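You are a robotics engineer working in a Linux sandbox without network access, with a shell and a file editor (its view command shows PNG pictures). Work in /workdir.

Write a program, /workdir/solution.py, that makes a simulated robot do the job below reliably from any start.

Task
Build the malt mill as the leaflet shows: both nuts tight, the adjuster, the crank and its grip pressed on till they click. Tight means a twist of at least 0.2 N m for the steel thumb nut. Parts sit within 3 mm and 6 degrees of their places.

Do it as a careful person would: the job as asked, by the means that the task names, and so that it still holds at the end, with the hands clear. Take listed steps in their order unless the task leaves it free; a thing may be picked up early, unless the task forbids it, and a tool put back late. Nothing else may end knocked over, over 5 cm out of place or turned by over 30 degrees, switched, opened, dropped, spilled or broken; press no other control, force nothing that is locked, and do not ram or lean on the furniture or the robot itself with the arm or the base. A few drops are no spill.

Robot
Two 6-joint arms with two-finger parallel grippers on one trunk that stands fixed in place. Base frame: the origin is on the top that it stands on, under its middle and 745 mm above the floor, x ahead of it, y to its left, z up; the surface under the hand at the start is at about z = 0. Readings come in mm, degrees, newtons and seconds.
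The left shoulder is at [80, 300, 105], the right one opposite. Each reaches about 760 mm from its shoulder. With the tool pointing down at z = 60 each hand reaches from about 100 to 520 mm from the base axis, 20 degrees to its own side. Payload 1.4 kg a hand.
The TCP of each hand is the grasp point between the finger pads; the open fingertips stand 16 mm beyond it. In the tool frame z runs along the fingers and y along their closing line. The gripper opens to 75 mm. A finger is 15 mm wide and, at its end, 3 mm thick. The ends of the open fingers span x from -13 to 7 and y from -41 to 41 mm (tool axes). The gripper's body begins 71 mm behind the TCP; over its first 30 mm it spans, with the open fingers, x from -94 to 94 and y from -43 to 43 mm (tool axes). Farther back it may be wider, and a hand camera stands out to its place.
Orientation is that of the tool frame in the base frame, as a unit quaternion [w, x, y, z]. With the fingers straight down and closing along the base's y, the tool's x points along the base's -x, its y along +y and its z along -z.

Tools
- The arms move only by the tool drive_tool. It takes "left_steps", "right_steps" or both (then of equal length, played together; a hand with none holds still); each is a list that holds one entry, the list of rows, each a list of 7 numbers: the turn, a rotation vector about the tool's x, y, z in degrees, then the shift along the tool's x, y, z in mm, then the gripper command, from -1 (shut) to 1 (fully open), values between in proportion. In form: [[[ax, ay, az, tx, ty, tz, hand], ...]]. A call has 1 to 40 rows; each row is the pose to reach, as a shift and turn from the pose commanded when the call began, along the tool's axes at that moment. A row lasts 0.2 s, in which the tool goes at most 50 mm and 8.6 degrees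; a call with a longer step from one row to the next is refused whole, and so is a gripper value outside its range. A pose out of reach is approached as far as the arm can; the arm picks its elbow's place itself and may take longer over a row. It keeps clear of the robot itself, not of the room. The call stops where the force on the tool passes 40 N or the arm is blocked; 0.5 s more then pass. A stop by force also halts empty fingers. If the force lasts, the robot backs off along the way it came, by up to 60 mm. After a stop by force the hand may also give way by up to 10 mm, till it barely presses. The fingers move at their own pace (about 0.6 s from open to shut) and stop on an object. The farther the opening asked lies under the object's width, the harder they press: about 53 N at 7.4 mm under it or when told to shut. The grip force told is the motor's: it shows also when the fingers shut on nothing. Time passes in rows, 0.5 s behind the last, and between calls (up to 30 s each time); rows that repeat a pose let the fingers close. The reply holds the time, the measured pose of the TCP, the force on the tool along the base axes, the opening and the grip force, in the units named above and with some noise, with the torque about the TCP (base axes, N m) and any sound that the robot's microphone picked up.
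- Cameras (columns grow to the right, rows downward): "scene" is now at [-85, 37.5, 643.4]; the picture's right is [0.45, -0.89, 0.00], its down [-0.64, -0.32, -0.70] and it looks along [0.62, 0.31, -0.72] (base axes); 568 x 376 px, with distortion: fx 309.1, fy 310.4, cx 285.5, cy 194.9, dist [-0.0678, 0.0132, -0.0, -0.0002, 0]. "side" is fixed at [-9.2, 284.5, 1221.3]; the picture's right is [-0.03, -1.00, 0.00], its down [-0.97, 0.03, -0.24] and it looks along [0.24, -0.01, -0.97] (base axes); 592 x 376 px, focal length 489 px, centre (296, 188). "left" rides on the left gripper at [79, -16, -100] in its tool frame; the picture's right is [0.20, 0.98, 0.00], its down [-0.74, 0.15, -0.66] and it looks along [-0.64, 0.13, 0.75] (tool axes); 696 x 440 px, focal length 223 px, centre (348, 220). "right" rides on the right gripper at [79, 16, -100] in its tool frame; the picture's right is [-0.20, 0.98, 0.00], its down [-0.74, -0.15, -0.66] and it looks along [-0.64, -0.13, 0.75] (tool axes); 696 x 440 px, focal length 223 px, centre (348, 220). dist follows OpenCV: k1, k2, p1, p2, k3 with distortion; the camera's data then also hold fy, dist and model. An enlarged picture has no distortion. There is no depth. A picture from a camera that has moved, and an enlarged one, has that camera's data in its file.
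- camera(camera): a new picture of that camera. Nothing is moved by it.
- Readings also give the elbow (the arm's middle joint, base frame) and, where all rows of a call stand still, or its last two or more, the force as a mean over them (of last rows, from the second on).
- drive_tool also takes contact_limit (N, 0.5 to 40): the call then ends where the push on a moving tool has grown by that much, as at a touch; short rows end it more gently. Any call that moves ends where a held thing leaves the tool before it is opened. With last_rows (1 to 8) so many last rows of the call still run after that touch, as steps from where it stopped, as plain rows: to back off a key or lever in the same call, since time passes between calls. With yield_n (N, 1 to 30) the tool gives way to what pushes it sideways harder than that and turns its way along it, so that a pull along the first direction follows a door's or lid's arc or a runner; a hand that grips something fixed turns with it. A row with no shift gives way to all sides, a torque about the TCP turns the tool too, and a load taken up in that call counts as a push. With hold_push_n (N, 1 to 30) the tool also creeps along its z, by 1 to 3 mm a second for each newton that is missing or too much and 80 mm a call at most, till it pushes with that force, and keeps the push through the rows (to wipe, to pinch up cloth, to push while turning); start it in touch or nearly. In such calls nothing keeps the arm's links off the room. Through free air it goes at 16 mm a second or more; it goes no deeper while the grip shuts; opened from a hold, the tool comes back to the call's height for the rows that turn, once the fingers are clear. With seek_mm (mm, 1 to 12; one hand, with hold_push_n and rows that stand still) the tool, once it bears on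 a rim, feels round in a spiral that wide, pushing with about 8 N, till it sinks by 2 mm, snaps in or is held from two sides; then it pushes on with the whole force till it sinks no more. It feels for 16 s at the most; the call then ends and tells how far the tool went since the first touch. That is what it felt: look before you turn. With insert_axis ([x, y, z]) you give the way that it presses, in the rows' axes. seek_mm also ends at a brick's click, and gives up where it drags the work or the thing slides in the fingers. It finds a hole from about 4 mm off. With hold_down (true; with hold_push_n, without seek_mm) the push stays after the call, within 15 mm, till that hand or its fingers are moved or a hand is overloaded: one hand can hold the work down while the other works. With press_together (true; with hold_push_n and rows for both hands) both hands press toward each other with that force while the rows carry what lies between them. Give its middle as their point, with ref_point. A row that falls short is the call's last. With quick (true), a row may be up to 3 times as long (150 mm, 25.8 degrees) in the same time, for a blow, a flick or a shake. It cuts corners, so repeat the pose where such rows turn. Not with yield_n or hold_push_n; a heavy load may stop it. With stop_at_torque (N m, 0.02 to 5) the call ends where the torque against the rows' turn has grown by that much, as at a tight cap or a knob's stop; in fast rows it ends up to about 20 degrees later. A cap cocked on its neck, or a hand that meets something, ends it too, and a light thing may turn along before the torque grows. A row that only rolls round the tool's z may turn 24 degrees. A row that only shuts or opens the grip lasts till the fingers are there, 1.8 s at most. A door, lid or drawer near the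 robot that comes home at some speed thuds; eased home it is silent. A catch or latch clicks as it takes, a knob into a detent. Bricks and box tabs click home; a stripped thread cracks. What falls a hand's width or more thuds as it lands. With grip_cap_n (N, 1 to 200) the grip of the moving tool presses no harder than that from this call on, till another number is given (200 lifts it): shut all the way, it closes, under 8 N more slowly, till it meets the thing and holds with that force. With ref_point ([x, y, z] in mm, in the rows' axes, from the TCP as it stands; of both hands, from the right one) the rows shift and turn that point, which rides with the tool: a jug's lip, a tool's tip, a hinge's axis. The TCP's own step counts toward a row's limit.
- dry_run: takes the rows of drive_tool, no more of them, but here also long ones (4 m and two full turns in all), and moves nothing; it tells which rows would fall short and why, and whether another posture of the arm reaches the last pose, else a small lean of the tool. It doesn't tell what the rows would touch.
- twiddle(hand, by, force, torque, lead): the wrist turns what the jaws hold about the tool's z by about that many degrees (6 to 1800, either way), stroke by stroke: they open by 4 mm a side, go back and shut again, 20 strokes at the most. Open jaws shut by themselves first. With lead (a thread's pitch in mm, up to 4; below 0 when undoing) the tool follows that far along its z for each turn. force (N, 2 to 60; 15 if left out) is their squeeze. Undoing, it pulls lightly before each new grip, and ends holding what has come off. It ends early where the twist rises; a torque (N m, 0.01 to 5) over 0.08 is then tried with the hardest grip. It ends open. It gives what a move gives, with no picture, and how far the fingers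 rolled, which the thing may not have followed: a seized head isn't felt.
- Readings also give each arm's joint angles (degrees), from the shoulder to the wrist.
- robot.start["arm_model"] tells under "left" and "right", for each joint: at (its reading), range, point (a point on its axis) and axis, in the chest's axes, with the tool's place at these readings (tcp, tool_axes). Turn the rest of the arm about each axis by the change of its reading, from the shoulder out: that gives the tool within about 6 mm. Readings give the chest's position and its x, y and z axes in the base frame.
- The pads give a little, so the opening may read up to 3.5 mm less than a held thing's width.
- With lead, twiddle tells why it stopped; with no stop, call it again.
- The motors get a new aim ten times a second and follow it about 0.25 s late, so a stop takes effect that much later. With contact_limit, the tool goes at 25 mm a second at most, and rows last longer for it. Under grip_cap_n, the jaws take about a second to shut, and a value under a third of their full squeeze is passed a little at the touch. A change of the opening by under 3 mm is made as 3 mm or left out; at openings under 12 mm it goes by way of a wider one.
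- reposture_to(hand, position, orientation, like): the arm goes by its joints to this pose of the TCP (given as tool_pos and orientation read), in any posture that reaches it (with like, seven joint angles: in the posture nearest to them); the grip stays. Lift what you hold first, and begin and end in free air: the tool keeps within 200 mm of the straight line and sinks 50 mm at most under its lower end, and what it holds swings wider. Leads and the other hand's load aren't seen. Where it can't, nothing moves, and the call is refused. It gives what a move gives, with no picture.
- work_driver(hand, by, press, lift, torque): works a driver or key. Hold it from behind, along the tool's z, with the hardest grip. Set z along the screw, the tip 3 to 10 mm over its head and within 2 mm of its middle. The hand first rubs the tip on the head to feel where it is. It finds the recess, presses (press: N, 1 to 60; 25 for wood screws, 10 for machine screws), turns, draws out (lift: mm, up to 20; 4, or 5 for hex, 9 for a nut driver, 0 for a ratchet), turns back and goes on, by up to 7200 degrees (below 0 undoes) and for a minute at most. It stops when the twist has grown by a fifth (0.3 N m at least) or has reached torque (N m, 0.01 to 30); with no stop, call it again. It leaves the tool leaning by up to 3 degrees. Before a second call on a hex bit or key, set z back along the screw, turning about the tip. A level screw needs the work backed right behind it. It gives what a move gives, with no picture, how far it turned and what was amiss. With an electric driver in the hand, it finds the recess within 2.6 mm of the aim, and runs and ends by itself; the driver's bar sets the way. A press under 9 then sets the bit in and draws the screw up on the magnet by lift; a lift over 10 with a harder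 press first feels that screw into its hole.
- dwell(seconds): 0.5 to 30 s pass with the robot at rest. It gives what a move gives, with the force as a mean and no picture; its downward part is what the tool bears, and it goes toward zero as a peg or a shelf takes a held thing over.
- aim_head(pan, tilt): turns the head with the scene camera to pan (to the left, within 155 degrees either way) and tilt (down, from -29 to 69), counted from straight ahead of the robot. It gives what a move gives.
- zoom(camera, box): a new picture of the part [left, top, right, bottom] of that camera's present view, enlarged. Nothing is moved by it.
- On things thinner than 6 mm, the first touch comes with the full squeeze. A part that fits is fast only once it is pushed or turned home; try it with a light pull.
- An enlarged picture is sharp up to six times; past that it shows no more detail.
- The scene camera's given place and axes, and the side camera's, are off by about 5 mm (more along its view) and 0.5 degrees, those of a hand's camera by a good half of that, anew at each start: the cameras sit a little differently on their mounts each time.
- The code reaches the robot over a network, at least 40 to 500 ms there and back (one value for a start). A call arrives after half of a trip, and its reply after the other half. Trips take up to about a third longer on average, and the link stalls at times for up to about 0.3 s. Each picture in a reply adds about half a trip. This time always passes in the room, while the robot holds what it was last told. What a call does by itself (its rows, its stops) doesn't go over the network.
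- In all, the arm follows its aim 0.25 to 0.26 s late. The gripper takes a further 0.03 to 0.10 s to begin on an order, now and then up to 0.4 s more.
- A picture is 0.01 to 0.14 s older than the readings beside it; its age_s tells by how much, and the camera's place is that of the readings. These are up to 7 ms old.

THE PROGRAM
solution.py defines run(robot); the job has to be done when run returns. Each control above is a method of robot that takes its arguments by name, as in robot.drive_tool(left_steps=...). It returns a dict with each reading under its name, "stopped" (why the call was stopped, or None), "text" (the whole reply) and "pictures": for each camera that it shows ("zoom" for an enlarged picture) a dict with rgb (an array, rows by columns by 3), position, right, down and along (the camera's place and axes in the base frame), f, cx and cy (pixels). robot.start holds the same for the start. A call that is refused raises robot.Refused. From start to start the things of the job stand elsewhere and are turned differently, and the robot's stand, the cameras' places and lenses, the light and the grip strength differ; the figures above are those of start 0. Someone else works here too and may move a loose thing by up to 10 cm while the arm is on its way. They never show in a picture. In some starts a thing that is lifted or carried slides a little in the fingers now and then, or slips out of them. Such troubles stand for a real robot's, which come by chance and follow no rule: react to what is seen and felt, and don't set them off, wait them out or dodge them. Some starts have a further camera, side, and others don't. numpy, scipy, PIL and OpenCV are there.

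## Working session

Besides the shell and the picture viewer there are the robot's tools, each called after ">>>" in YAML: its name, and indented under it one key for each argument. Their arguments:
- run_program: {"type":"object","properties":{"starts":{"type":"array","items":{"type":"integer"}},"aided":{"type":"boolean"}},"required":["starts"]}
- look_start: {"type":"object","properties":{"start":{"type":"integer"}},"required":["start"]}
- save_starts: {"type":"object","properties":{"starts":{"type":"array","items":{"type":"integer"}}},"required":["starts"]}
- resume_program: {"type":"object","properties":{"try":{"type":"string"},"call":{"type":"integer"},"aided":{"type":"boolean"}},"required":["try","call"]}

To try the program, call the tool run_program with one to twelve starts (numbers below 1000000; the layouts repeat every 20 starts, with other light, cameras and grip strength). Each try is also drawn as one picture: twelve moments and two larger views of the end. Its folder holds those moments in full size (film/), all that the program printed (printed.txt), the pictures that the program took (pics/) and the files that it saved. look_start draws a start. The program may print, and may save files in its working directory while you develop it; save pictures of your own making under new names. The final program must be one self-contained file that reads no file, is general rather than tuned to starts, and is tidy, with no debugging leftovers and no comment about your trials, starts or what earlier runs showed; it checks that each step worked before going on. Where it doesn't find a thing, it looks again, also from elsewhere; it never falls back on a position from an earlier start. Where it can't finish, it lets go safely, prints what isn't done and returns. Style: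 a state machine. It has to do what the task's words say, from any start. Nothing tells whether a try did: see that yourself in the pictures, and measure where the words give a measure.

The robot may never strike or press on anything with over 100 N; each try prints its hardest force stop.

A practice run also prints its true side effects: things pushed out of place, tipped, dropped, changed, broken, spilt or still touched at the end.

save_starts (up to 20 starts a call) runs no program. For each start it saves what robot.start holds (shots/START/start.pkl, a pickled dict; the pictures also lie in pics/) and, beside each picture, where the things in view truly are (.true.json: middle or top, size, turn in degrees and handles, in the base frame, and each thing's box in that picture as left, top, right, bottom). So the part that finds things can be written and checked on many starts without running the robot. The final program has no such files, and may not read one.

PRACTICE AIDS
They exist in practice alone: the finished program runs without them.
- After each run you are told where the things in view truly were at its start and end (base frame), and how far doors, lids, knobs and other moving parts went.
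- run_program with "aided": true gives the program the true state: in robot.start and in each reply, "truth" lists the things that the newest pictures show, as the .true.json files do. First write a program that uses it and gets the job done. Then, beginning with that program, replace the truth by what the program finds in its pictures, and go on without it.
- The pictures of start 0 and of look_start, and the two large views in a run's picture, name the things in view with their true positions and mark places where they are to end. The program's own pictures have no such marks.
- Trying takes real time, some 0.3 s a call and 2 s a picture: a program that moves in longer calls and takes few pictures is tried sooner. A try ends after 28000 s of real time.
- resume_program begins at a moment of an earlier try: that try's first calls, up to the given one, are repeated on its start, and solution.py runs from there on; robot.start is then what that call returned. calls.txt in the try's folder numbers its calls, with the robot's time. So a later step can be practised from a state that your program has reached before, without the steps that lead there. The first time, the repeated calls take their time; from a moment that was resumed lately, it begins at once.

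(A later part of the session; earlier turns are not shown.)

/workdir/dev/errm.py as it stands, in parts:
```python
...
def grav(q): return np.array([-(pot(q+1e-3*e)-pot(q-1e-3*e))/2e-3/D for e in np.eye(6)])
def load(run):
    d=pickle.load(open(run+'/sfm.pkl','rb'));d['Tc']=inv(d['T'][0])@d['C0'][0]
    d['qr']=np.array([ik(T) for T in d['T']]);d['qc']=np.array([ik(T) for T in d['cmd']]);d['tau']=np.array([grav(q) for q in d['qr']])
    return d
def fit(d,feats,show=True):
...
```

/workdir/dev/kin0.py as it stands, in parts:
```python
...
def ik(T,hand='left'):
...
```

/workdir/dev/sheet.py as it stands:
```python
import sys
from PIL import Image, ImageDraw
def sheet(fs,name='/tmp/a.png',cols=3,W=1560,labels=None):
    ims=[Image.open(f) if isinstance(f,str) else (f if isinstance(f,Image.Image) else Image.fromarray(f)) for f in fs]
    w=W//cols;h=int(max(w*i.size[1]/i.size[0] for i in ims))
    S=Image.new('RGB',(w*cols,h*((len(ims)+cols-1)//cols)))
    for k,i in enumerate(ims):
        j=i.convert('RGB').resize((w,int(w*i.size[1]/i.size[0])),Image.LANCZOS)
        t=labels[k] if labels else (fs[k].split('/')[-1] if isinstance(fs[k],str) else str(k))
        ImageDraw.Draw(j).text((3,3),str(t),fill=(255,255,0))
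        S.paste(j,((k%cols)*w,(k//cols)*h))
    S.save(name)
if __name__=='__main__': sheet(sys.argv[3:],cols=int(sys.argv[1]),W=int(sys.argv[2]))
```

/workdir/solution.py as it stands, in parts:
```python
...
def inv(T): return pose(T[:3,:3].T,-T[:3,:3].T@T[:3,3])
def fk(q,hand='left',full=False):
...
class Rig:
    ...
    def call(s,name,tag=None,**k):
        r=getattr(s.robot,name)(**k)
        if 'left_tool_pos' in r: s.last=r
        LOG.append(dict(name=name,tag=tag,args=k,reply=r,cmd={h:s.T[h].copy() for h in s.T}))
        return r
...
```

View /tmp/b.png

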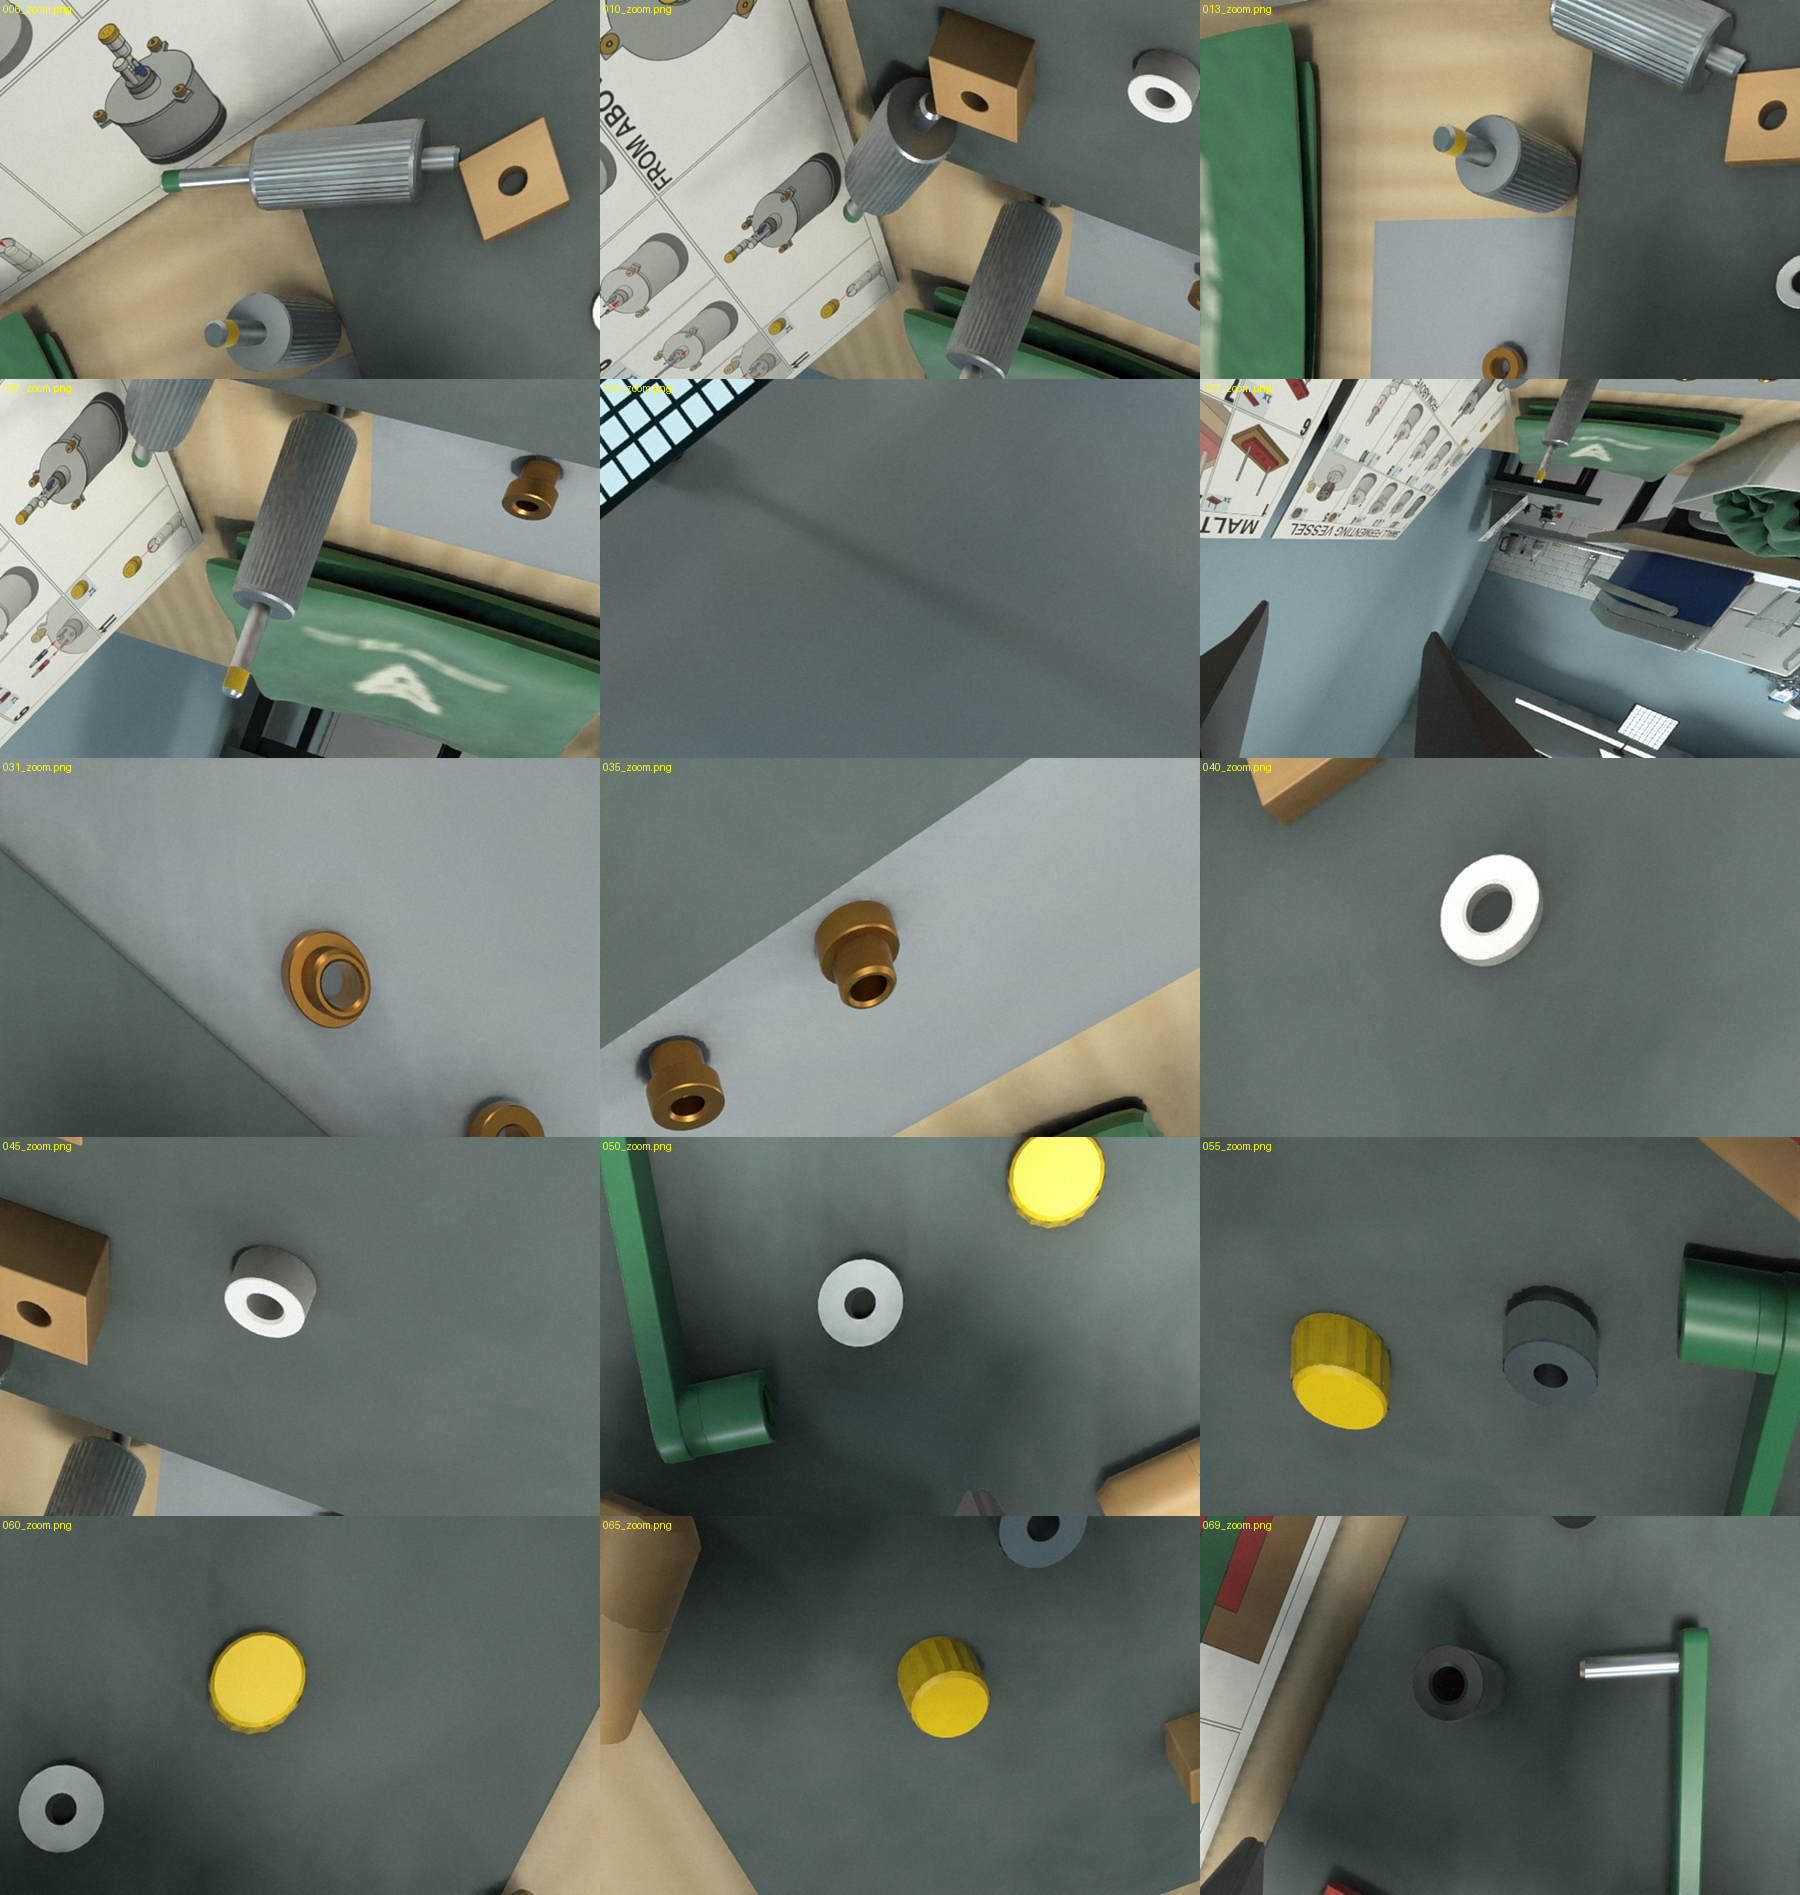

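View /tmp/a.png

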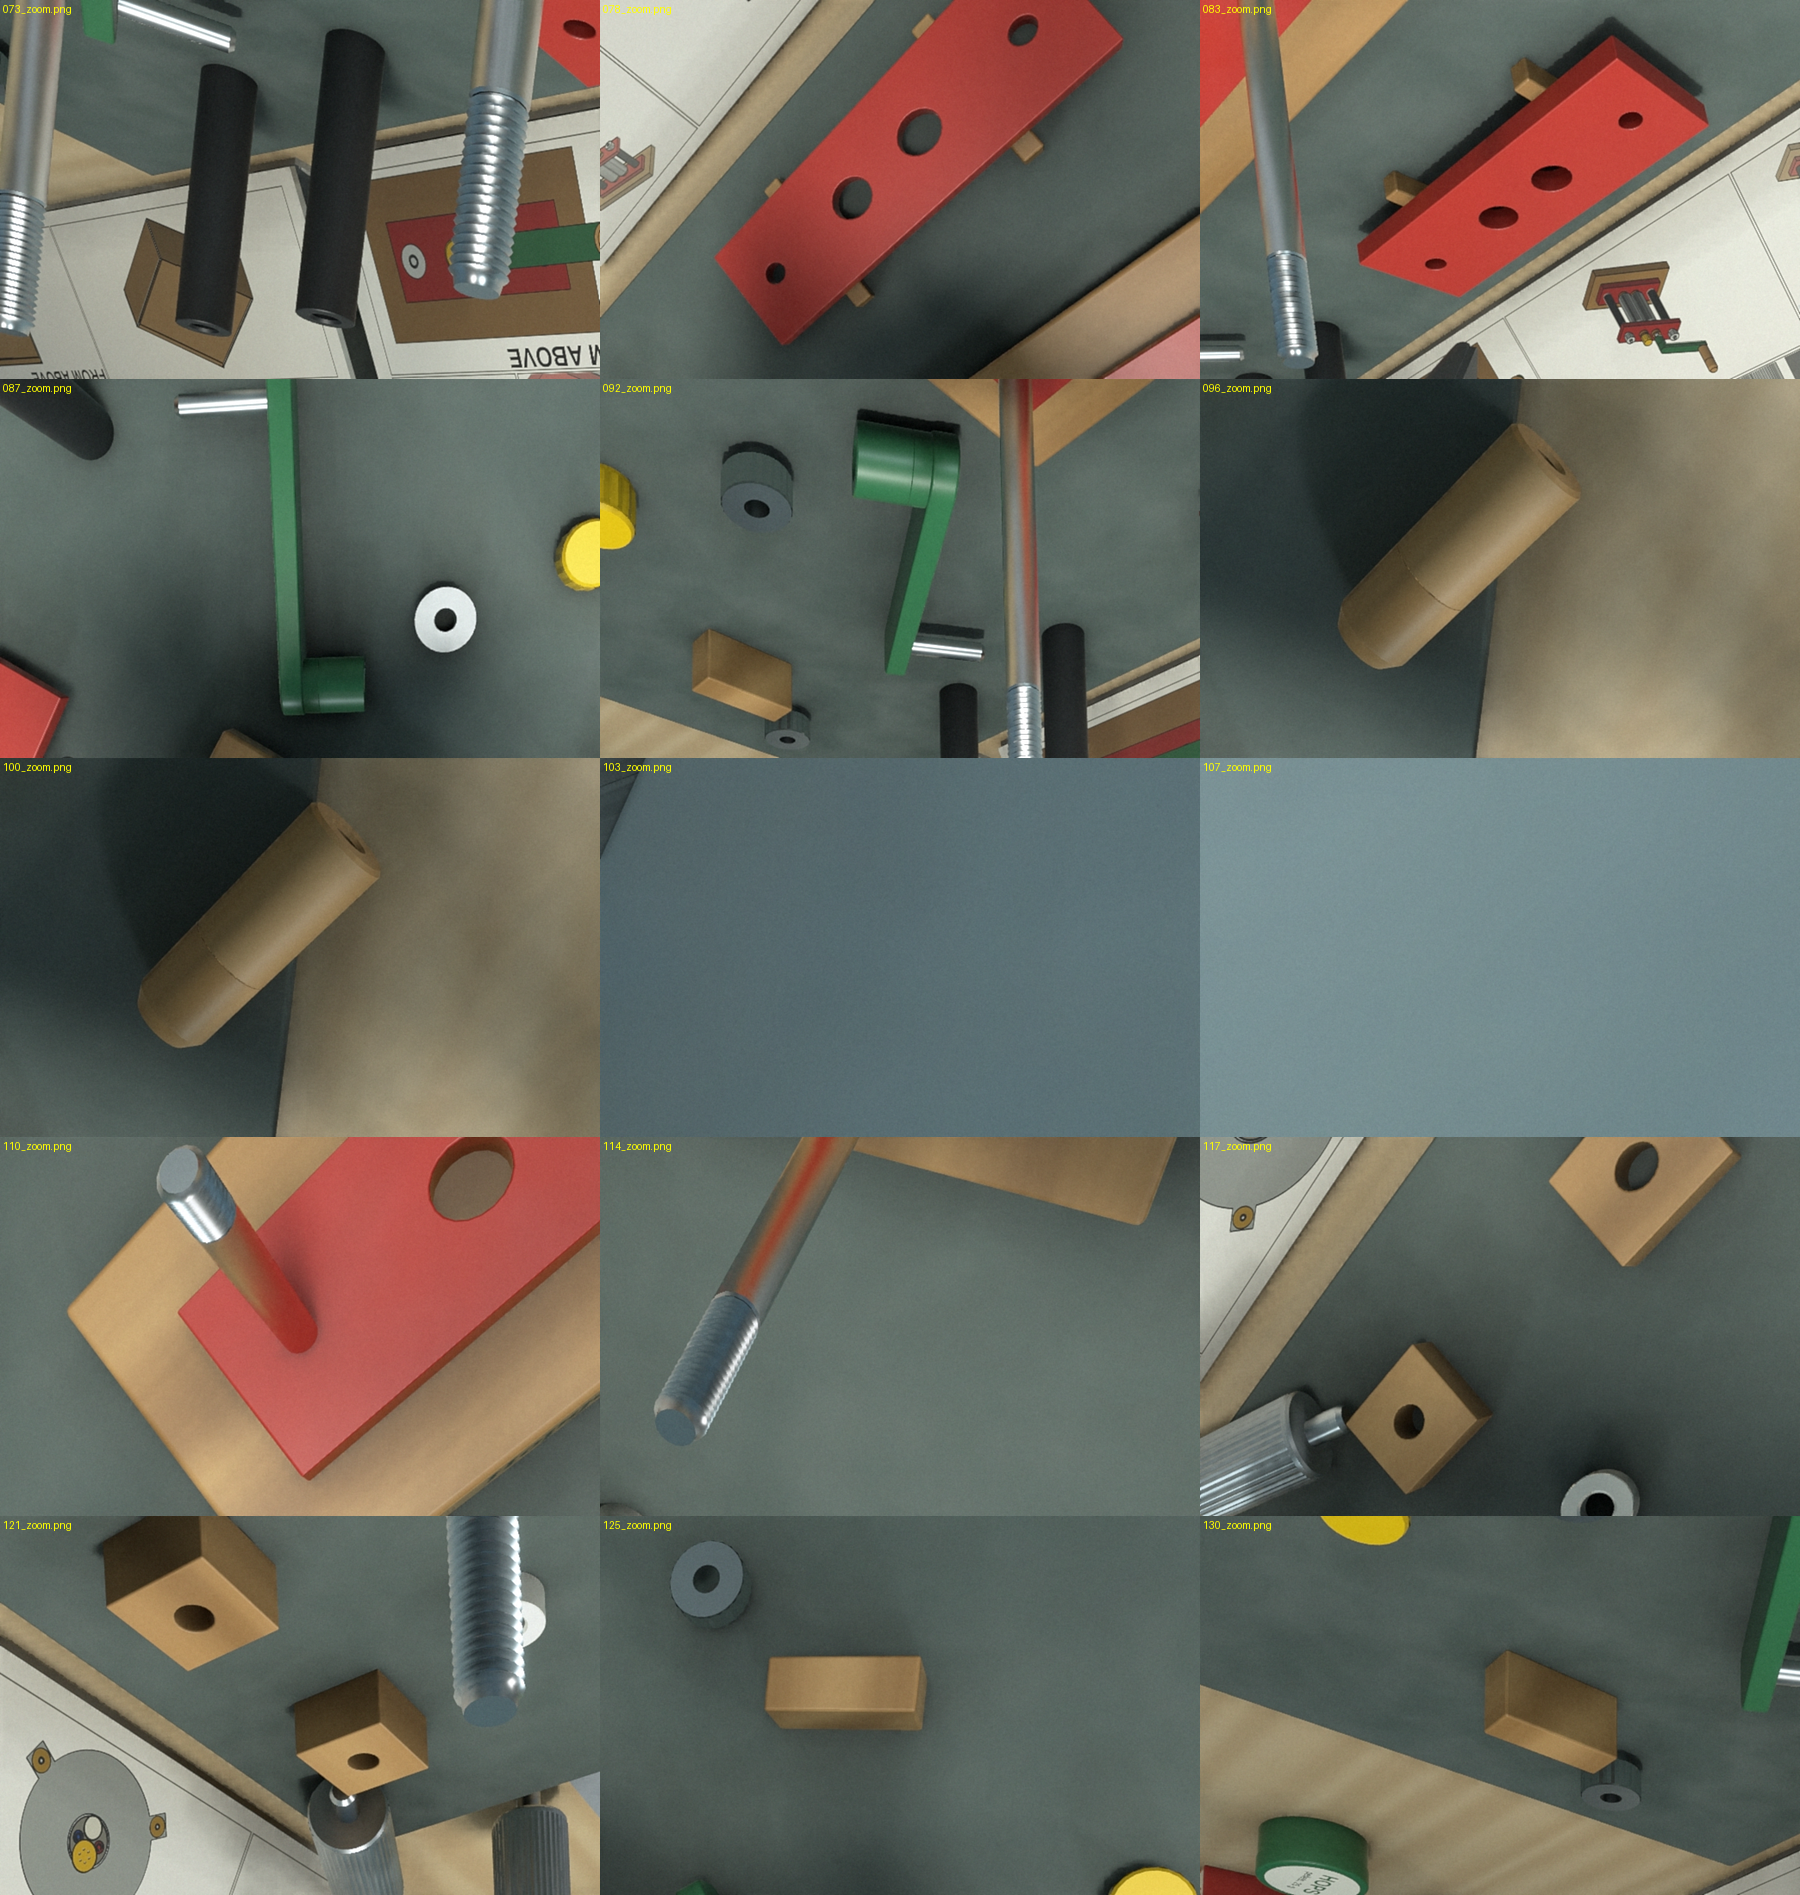

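```bash
mkdir -p /workdir/src && cd /workdir
cat > src/a_head.py <<'E'
"""Builds the malt mill as its leaflet shows, with the left arm and the camera on its hand.

Lengths are in mm, angles in degrees, forces in N, and poses are 4x4 matrices in the base frame.
"""
import itertools
from dataclasses import dataclass, field

import cv2
import numpy as np
from scipy import ndimage
from scipy.spatial.transform import Rotation

UP = np.array([0.0, 0.0, 1.0])
E
cat > src/b_kin.py <<'E'


# ---------------------------------------------------------------- poses

def pose(rotation=np.eye(3), position=(0, 0, 0)):
    rotation, position = np.asarray(rotation, float), np.asarray(position, float)
    out = np.zeros(np.broadcast_shapes(rotation.shape[:-2], position.shape[:-1]) + (4, 4))
    out[..., :3, :3], out[..., :3, 3], out[..., 3, 3] = rotation, position, 1
    return out


def shift(position):
    return pose(position=position)


def turn(axis, degrees):
    """A turn about the x, y or z axis (0, 1 or 2)."""
    angle = np.radians(degrees)
    i, j = (axis + 1) % 3, (axis + 2) % 3
    out = np.zeros(np.shape(angle) + (4, 4))
    out[..., axis, axis] = out[..., 3, 3] = 1
    out[..., i, i] = out[..., j, j] = np.cos(angle)
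    out[..., j, i] = np.sin(angle)
    out[..., i, j] = -out[..., j, i]
    return out


def inverse(frame):
    back = np.swapaxes(frame[..., :3, :3], -1, -2)
    return pose(back, -(back @ frame[..., :3, 3:])[..., 0])


def apply(frame, points):
    points = np.asarray(points, float)
    if points.ndim == 1:
        return frame[..., :3, :3] @ points + frame[..., :3, 3]
    return points @ np.swapaxes(frame[..., :3, :3], -1, -2) + frame[..., None, :3, 3]


def from_twist(twist):
    """The pose given by a rotation vector and a shift."""
    return pose(Rotation.from_rotvec(twist[:3], degrees=True).as_matrix(), twist[3:])


def to_twist(frame):
    return np.r_[Rotation.from_matrix(frame[:3, :3]).as_rotvec(degrees=True), frame[:3, 3]]


def length(vectors):
    return np.linalg.norm(vectors, axis=-1)


def unit(vectors):
    return vectors / np.maximum(length(vectors), 1e-9)[..., None]


def angle_between(a, b):
    return np.degrees(np.arccos(np.clip(np.sum(unit(a) * unit(b), -1), -1, 1)))


def heading(vector):
    return np.degrees(np.arctan2(vector[..., 1], vector[..., 0]))


def wrap(degrees):
    return (degrees + 180) % 360 - 180


def swing(frame, axis):
    """The frame turned about its origin by the least angle that lays its z along the axis."""
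    normal = np.cross(frame[:3, 2], axis)
    if length(normal) < 1e-9:
        normal = frame[:3, 0]
    rotation = Rotation.from_rotvec(unit(normal) * angle_between(frame[:3, 2], axis), degrees=True)
    return pose(rotation.as_matrix() @ frame[:3, :3], frame[:3, 3])


def grid(*axes):
    """All combinations of the given values, one array for each axis."""
    return [values.ravel() for values in np.meshgrid(*axes, indexing="ij")]


# ---------------------------------------------------------------- the left arm's kinematics

ARM_FOOT = np.array([60.0, 300.0, 105.0])
SHOULDER_OUT, UPPER_ARM, FOREARM, WRIST_DROP = 20.0, 264.0, (245.0, 60.0), 74.0
WRIST_TO_TCP = np.array([44.0, 0.0, 166.3])
JOINT_MIN = np.array([-148.0, -88.0, 2.0, -88.0, 2.0, -118.0])
JOINT_MAX = np.array([173.0, 118.0, 175.0, 88.0, 178.0, 118.0])
JOINT_GIVE = np.array([0.0, 0.04, 0.01, 0.29, 0.95, 0.95])  # degrees for each N m


def link_frames(joints):
    """The frames at the shoulder, elbow, forearm's end, wrist and TCP."""
    q = np.moveaxis(np.asarray(joints, float), -1, 0)
    shoulder = shift(ARM_FOOT) @ turn(2, -q[0]) @ shift([SHOULDER_OUT, 0, 0]) @ turn(1, q[1])
    elbow = shoulder @ shift([0, 0, UPPER_ARM]) @ turn(1, q[2] - 90)
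    knuckle = elbow @ shift([FOREARM[0], 0, FOREARM[1]]) @ turn(1, q[3] - 90)
    wrist = knuckle @ shift([0, 0, -WRIST_DROP]) @ turn(0, q[4] - 90)
    tool = wrist @ turn(2, q[5]) @ turn(1, 180) @ shift(WRIST_TO_TCP)
    return shoulder, elbow, knuckle, wrist, tool


def forward(joints):
    return link_frames(joints)[-1]


def backward(tool):
    """The joint angles of a TCP pose, NaN beyond the arm's length."""
    wrist = apply(tool, -WRIST_TO_TCP) - ARM_FOOT
    yaw = heading(wrist)
    local = turn(2, -yaw) @ tool @ turn(1, 180)
    pitch = np.arctan2(local[..., 0, 2], local[..., 2, 2])
    out = length(wrist[..., :2]) - SHOULDER_OUT + WRIST_DROP * np.sin(pitch)
    high = wrist[..., 2] + WRIST_DROP * np.cos(pitch)
    fore = np.hypot(*FOREARM)
    with np.errstate(invalid="ignore"):
        bend = np.arccos((out ** 2 + high ** 2 - UPPER_ARM ** 2 - fore ** 2) / (2 * UPPER_ARM * fore))
    second = np.arctan2(out, high) - np.arctan2(fore * np.sin(bend), UPPER_ARM + fore * np.cos(bend))
    third = bend + np.arctan2(FOREARM[1], FOREARM[0])
    return np.degrees(np.stack([
        -np.radians(yaw), second, third, pitch + np.pi - second - third,
        np.arccos(np.clip(local[..., 1, 2], -1, 1)), np.arctan2(local[..., 1, 0], local[..., 1, 1])], -1))


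def joint_axes(joints):
    """A point on each joint's axis and its direction, and the frames of the links."""
    frames = shoulder, elbow, knuckle, wrist, tool = link_frames(joints)
    across = shoulder[..., :3, 1]
    points = [np.broadcast_to(ARM_FOOT, across.shape)] + [f[..., :3, 3] for f in (shoulder, elbow, knuckle, wrist, wrist)]
    axes = [np.broadcast_to(-UP, across.shape), across, across, across, wrist[..., :3, 0], wrist[..., :3, 2]]
    return np.stack(points, -2), np.stack(axes, -2), frames


def jacobian(joints):
    """How far the TCP goes for each degree of each joint (3 x 6)."""
    points, axes, frames = joint_axes(joints)
    return np.radians(np.cross(axes, frames[-1][:3, 3] - points)).T


def gravity_torques(joints, load=0.0):
    """The torque of the arm's weight, and of a load in kg at the TCP, on each joint in N m."""
    points, axes, (shoulder, elbow, knuckle, wrist, tool) = joint_axes(joints)
    weights = [(2, 1.2, apply(shoulder, [0, 0, UPPER_ARM / 2])), (3, 1.0, apply(elbow, [122, 0, 30])),
               (4, 0.45, apply(knuckle, [0, 0, -37])), (5, 0.4, wrist[..., :3, 3]),
               (6, 0.7, apply(tool, [-44, 0, -100])), (6, load, tool[..., :3, 3])]
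    torques = 0
    for carriers, mass, centre in weights:
        moment = np.cross(centre[..., None, :] - points, -9.81e-3 * mass * UP)
        torques = torques + np.sum(moment * axes, -1) * (np.arange(6) < carriers)
    return torques


def joint_room(joints):
    """How far the joint nearest to its end is from it; negative where there is no such posture."""
    return np.nan_to_num(np.minimum(joints - JOINT_MIN, JOINT_MAX - joints).min(-1), nan=-99)


def read_tool(reply):
    w, x, y, z = reply["left_orientation"]
    return pose(Rotation.from_quat([x, y, z, w]).as_matrix(), reply["left_tool_pos"])


def read_joints(reply):
    """The joint readings, sharpened with the finer reading of the TCP's place."""
    joints = np.delete(np.array(reply["left_joint angles"], float), 2)
    slope = jacobian(joints)
    miss = reply["left_tool_pos"] - forward(joints)[:3, 3]
    return joints + slope.T @ np.linalg.solve(slope @ slope.T + 4 * np.eye(3), miss)
E
cat > dev/lib.py <<'E'
import glob,os,sys,pickle,time,json
for _f in sorted(glob.glob('/workdir/src/*.py')): exec(compile(open(_f).read(),_f,'exec'))
np.set_printoptions(precision=2,suppress=True,linewidth=190)
sys.path.insert(0,'/workdir/dev')
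from sheet import sheet
E
python3 - <<'E'
import sys;sys.path.insert(0,'dev')
from lib import *
import errm
q=np.array([10,5,80,60,50,40.]);print(abs(forward(q)-errm.fk(q)).max(),backward(forward(q)),gravity_torques(q),errm.grav(q))
L=pickle.load(open('runs/007_start0/log.pkl','rb'))
print([k for k in L[-1]['reply']],L[-1]['name'],L[-1]['reply']['text'][:300])
Z=[];last=None
for e in L:
    if 'left_tool_pos' in e['reply']: last=e['reply']
    if e['tag']=='cal':
        k=e['reply']['pictures']['left'];C=pose(Rotation.from_matrix(np.c_[k['right'],k['down'],k['along']]).as_matrix(),k['position'])
        qj=np.delete(last['left_joint angles'],2)
        Z.append([inv@C for inv in (inverse(forward(read_joints(last))),inverse(read_tool(last)),inverse(forward(qj)))])
Z=np.array(Z)
for i in range(3):
    t=np.array([to_twist(inverse(Z[0,0])@z) for z in Z[:,i]]);print(t.mean(0),t.std(0))
print(Z[:,0].mean(0))
E
```

```text
2.842170943040401e-14 [10.  5. 80. 60. 50. 40.] [0.   6.26 5.55 0.75 0.24 0.  ] [-0.    6.27  5.55  0.75  0.24 -0.  ]
['stopped', 'text', 'taken', 'pictures'] camera taken
[ 0.   -0.01 -0.02  0.76 -1.   -0.13] [0.04 0.04 0.03 0.57 0.62 0.35]
[ 0.   -0.02 -0.01  0.78 -1.01 -0.13] [0.05 0.05 0.05 0.58 0.61 0.36]
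[-0.   -0.02 -0.02  0.74 -0.99 -0.16] [0.04 0.05 0.04 0.59 0.62 0.36]
[[  0.2   -0.74  -0.64  78.91]
 [  0.98   0.15   0.13 -16.28]
 [ -0.    -0.66   0.75 -99.82]
 [  0.     0.     0.     1.  ]]
```

```bash
cd /workdir; python3 - <<'E'
import sys;sys.path.insert(0,'dev')
from errm import *
SAG=np.array([0,.04,.01,.29,.95,0])
for run in ('runs/007_start0','runs/007_start24'):
    d=load(run);Z=np.array([inv(a)@b for a,b in zip(d['T'],d['C0'])]);Tc=Z.mean(0);Tc[:3,:3]=Rot.from_matrix(Tc[:3,:3]).as_matrix();print(Tc)
    dw=np.array([(b-a@Tc)[:3,3] for a,b in zip(d['T'],d['C0'])]);print('world',dw.mean(0),dw.std(0));print(dw[:9].T)
    dt=np.array([z[:3,3] for z in Z]);print('tool',dt.std(0))
    print(np.corrcoef(dw.T,np.c_[d['T'][:,:3,3],d['T'][:,:3,0],d['T'][:,:3,2]].T)[:3,3:])
    d['Tc']=Tc;d['qr']=np.array([ik(c@inv(Tc)) for c in d['C0']])
    d['qr']=d['qr']+SAG*d['tau']-.1*np.sign(np.diff(d['qc'],axis=0,prepend=d['qc'][:1]))*[1,0,0,0,0,0]
    x,r=fit(d,lambda d:[(j,np.ones(70)) for j in range(1,5)])
E
```

```text
[[  0.2   -0.74  -0.64  78.92]
 [  0.98   0.15   0.13 -16.26]
 [ -0.    -0.66   0.75 -99.82]
 [  0.     0.     0.     1.  ]]
world [-0.26 -0.7  -0.31] [0.18 0.32 0.22]
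[[-0.2  -0.24 -0.26 -0.07 -0.22  0.15 -0.47 -0.18 -0.37]
 [-0.94 -0.82 -0.59 -1.2  -1.42 -1.68 -1.3  -0.53 -0.36]
 [-0.49 -0.01 -0.04 -0.72 -0.2  -0.48 -0.63 -0.8  -0.46]]
tool [0.61 0.52 0.44]
[[-0.3  -0.06  0.07 -0.46  0.08  0.1  -0.42 -0.17  0.08]
 [ 0.18 -0.67  0.25  0.06 -0.71 -0.16  0.47 -0.79  0.19]
 [-0.05 -0.21 -0.31 -0.01 -0.21 -0.69  0.22 -0.17 -0.5 ]]
 rms [0.07 0.07 0.05 0.53 0.5  0.35] 
 world [-0.69 -1.43  1.1  28.85 -8.49 -8.86] cam [-0.09  1.23 -1.66 -4.47  1.53  5.39  1.51] 
 par [ 0.58 -0.43 -2.81  0.29]
[[  0.2   -0.74  -0.64  78.85]
 [  0.98   0.15   0.13 -16.28]
 [  0.    -0.66   0.75 -99.63]
 [  0.     0.     0.     1.  ]]
world [-0.15 -0.76 -0.23] [0.21 0.32 0.2 ]
[[-0.27 -0.24  0.17  0.02  0.36 -0.07 -0.09 -0.05 -0.42]
 [-1.28 -0.6  -1.05 -1.27 -1.24 -1.18 -1.27 -0.29 -0.64]
 [-0.17 -0.28 -0.02 -0.14 -0.14 -0.47 -0.4  -0.2  -0.4 ]]
tool [0.64 0.47 0.47]
[[-0.18  0.02 -0.16 -0.38  0.22  0.01 -0.54  0.   -0.13]
 [ 0.14 -0.63  0.22 -0.02 -0.75 -0.05  0.35 -0.83  0.24]
 [-0.13  0.03 -0.46 -0.1   0.05 -0.5  -0.04 -0.01 -0.57]]
 rms [0.07 0.07 0.05 0.51 0.44 0.29] 
 world [-0.73  1.48 -0.08 -7.48 -5.14  5.72] cam [-0.2   0.69 -0.81 -1.65 -1.99 -1.74  1.31] 
 par [ 0.58 -0.08  0.72 -0.96]
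```

```bash
cd /workdir && cat > src/c_calib.py <<'E'


# ---------------------------------------------------------------- where the hand and its camera truly are

CAMERA_MOUNT = pose(Rotation.from_matrix([[0.202, -0.739, -0.643], [0.979, 0.152, 0.133], [0, -0.656, 0.755]])
                    .as_matrix(), [78.9, -16.3, -99.8])
FOCAL, PICTURE = 223.1, (696, 440)
GRIPPER_OUTLINE = np.array([(120, 280), (265, 175), (425, 175), (550, 330), (510, 440), (160, 440)])
BACKLASH = np.array([0.1, 0, 0, 0, 0, 0])


@dataclass
class Stance:
    """What the true pose of the hand follows from: the readings, the last way of each joint and the load."""
    joints: np.ndarray
    ways: np.ndarray
    load: float = 0.0

    def __post_init__(self):
        self.bent = self.joints + JOINT_GIVE * gravity_torques(self.joints, self.load) - BACKLASH * self.ways


@dataclass
class Calibration:
    """The zero errors of the joints and the place of the camera on the hand."""
    zero: np.ndarray = field(default_factory=lambda: np.zeros(6))
    mount: np.ndarray = field(default_factory=CAMERA_MOUNT.copy)

    def tool(self, stance):
        return forward(stance.bent + self.zero)

    def camera(self, stance):
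        return self.tool(stance) @ self.mount

    def reading_for(self, true_joints, load=0.0):
        return true_joints - self.zero - JOINT_GIVE * gravity_torques(true_joints, load)


def feature_tracks(views):
    """Spots seen in three or more whole pictures: the picture, the spot's number and its ray."""
    mask = np.full(PICTURE[::-1], 255, np.uint8)
    cv2.fillPoly(mask, [GRIPPER_OUTLINE], 0)
    sift = cv2.SIFT_create(1200, contrastThreshold=0.025)
    rays, marks = [], []
    for view in views:
        grey = cv2.normalize(cv2.cvtColor(view.rgb, cv2.COLOR_RGB2GRAY), None, 0, 255, cv2.NORM_MINMAX)
        spots, description = sift.detectAndCompute(grey, mask)
        rays.append((np.array([spot.pt for spot in spots]).reshape(-1, 2) - 0.25 - view.centre) / view.focal)
        marks.append(unit(description) if spots else np.zeros((0, 128), np.float32))
    first = np.cumsum([0] + [len(ray) for ray in rays])
    group = np.arange(first[-1])
    for i, j in itertools.combinations(range(len(views)), 2):
        if min(len(rays[i]), len(rays[j])) < 20:
            continue
        distance = 1 - marks[i] @ marks[j].T
        best = np.argpartition(distance, 1, axis=1)[:, :2]
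        nearest = np.take_along_axis(distance, best, 1)
        mine = np.flatnonzero(nearest[:, 0] < 0.55 * nearest[:, 1])
        if len(mine) < 15:
            continue
        theirs = best[mine, 0]
        _, agree = cv2.findEssentialMat(rays[i][mine], rays[j][theirs], np.eye(3), cv2.RANSAC, 0.99, 0.7 / FOCAL)
        if agree is None or agree.sum() < 12:
            continue
        for a, b in zip(mine[agree[:, 0] > 0], theirs[agree[:, 0] > 0]):
            group[group == group[first[i] + a]] = group[first[j] + b]
    picture = np.repeat(np.arange(len(views)), np.diff(first))
    _, pair, repeats = np.unique(group * len(views) + picture, return_inverse=True, return_counts=True)
    keep = repeats[pair] == 1
    keep &= np.bincount(group, keep)[group] >= 3
    return picture[keep], np.unique(group[keep], return_inverse=True)[1], np.concatenate(rays)[keep]


def calibrate(views):
    """The calibration under which the pictures agree best, the spots in space, and the miss in pixels."""
    picture, spot, ray = feature_tracks(views)
    bent = np.array([view.stance.bent for view in views])
    spread = np.r_[1e-3, np.full(5, 2.0), np.full(3, 0.4), np.full(3, 4.0), np.full(bent.size, 0.06)]
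    ray3 = unit(np.c_[ray, np.ones(len(ray))])
    starts = np.flatnonzero(np.diff(np.sort(spot), prepend=-1))
    order = np.argsort(spot)

    def misses(values, trust):
        cameras = (forward(bent + values[:6] + values[12:].reshape(-1, 6)) @ CAMERA_MOUNT
                   @ from_twist(values[6:12]))[picture]
        way = np.einsum("nij,nj->ni", cameras[:, :3, :3], ray3)
        across = (np.eye(3) - way[:, :, None] * way[:, None]) * trust[:, None, None]
        places = np.linalg.solve(np.add.reduceat(across[order], starts) + 1e-9 * np.eye(3),
                                 np.add.reduceat((across @ cameras[:, :3, 3:])[order], starts))[..., 0]
        local = np.einsum("nji,nj->ni", cameras[:, :3, :3], places[spot] - cameras[:, :3, 3])
        return (local[:, :2] / np.maximum(local[:, 2:], 50) - ray) * FOCAL, places, length(local)

    values, trust = np.zeros(len(spread)), np.ones(len(ray))
    for scale in (12, 8, 4, 2, 1, 0.7, 0.5, 0.5, 0.5):
        miss, places, distance = misses(values, trust)
        weight = 1 / (1 + (length(miss) / scale) ** 2)
        trust = (weight * 300 / np.clip(distance, 100, 3000)) ** 2 + 1e-6
        miss = misses(values, trust)[0]
        free = np.arange(len(values) if scale < 1 else 12)
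        slope = np.stack([((misses(values + 1e-3 * spread * (np.arange(len(values)) == k), trust)[0] - miss)
                           * weight[:, None]).ravel() / 1e-3 for k in free], 1) / 0.4
        gradient = slope.T @ (miss * weight[:, None]).ravel() / 0.4 + values[free] / spread[free]
        values[free] -= spread[free] * np.linalg.solve(slope.T @ slope + np.eye(len(free)), gradient)
    miss, places, _ = misses(values, trust)
    sound = np.bincount(spot, length(miss) < 0.8) >= 3
    return Calibration(values[:6], CAMERA_MOUNT @ from_twist(values[6:12])), places[sound], np.median(length(miss))
E
cat > src/e_vision.py <<'E'
class View:
    def __init__(self, picture, stance):
        self.rgb, self.focal, self.stance = picture["rgb"], picture["f"], stance
        self.centre = np.array([picture["cx"], picture["cy"]]) - 0.5
E
cat >> dev/lib.py <<'E'
def old_views(run):
    L=pickle.load(open(run+'/log.pkl','rb'));out=[];last=None;prev=None;ways=np.zeros(6)
    for e in L:
        r=e['reply']
        if 'left_tool_pos' in r:
            q=read_joints(r)
            if prev is not None: ways=np.where(abs(q-prev)>.3,np.sign(q-prev),ways)
            prev=q
        if e['name'] in('camera','zoom') and e['args']['camera']=='left':
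            v=View(list(r['pictures'].values())[0],Stance(prev,ways));v.tag=e['tag'];out.append(v)
    return out
E
cat > dev/t_cal.py <<'E'
from lib import *
for run in ('runs/007_start0','runs/007_start24'):
    V=[v for v in old_views(run) if v.tag=='cal']
    idx=np.array([i for i in range(70) if i%3!=2]);rng=np.random.default_rng(0)
    for k in range(5):
        sub=[V[i] for i in (rng.permutation(idx)[:12] if k else idx[:36])]
        t=time.time();c,P,m=calibrate(sub)
        low=P[(P[:,0]<540)&(P[:,0]>100)&(abs(P[:,1]-300)<500)&(P[:,2]<20)]
        print(c.zero,to_twist(inverse(CAMERA_MOUNT)@c.mount),len(P),round(m,2),round(time.time()-t,1),len(low),np.percentile(low[:,2],[10,30,50,70,90]) if len(low) else '')
        if k==0: pickle.dump((c.zero,c.mount,P),open(run+'/cal2.pkl','wb'))
E
python3 dev/t_cal.py
```

```text
[ 0.    0.47 -0.31 -2.87  0.28  1.98] [-0.15 -0.12 -0.22 -0.03  2.44  5.22] 941 0.24 36.0 53 [ 8.66  9.6  10.   10.8  16.77]
[ 0.    1.27 -1.44 -1.99  0.56  1.89] [ 0.39 -0.2  -0.32  0.96  8.45  4.16] 147 0.21 4.8 0 
[ 0.    0.59 -0.1  -3.08  0.21  2.01] [-0.2  -0.04 -0.12 -1.    1.55  5.41] 117 0.18 4.1 2 [15.96 16.73 17.5  18.27 19.04]
[-0.    0.47 -0.52 -2.68  0.31  2.02] [-0.2  -0.15 -0.25  0.13  1.51  5.29] 72 0.19 4.9 2 [12.44 12.96 13.48 14.   14.52]
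[-0.    0.37 -0.19 -3.01  0.24  1.96] [-0.13 -0.11 -0.21 -0.07  1.7   5.31] 127 0.14 4.4 3 [8.53 8.53 8.54 8.59 8.64]
[ 0.    0.5  -0.06  0.77 -1.02  1.07] [-0.25 -0.02 -0.1   0.9  -1.37 -1.28] 1022 0.22 29.4 88 [ 8.78 10.63 11.08 11.41 16.72]
[ 0.    0.84 -0.11  0.76 -0.98  1.08] [-0.26 -0.03 -0.12  1.43 -0.69 -2.62] 163 0.19 4.2 17 [11.07 11.55 11.68 11.97 12.3 ]
[-0.    0.61  0.14  0.51 -1.09  1.06] [-0.21 -0.05 -0.14  1.38 -1.85 -1.07] 124 0.15 3.4 6 [-2.42 -0.67  8.87 17.9  18.88]
[ 0.    0.42  0.04  0.77 -0.99  1.12] [-0.31 -0.05 -0.12  0.68 -1.69 -0.94] 70 0.2 4.0 1 [17.22 17.22 17.22 17.22 17.22]
[ 0.    0.54  0.31  0.47 -1.1   0.95] [-0.02  0.09  0.01  0.57  1.25 -1.5 ] 142 0.15 3.9 21 [5.6  6.51 6.83 7.01 7.29]
```

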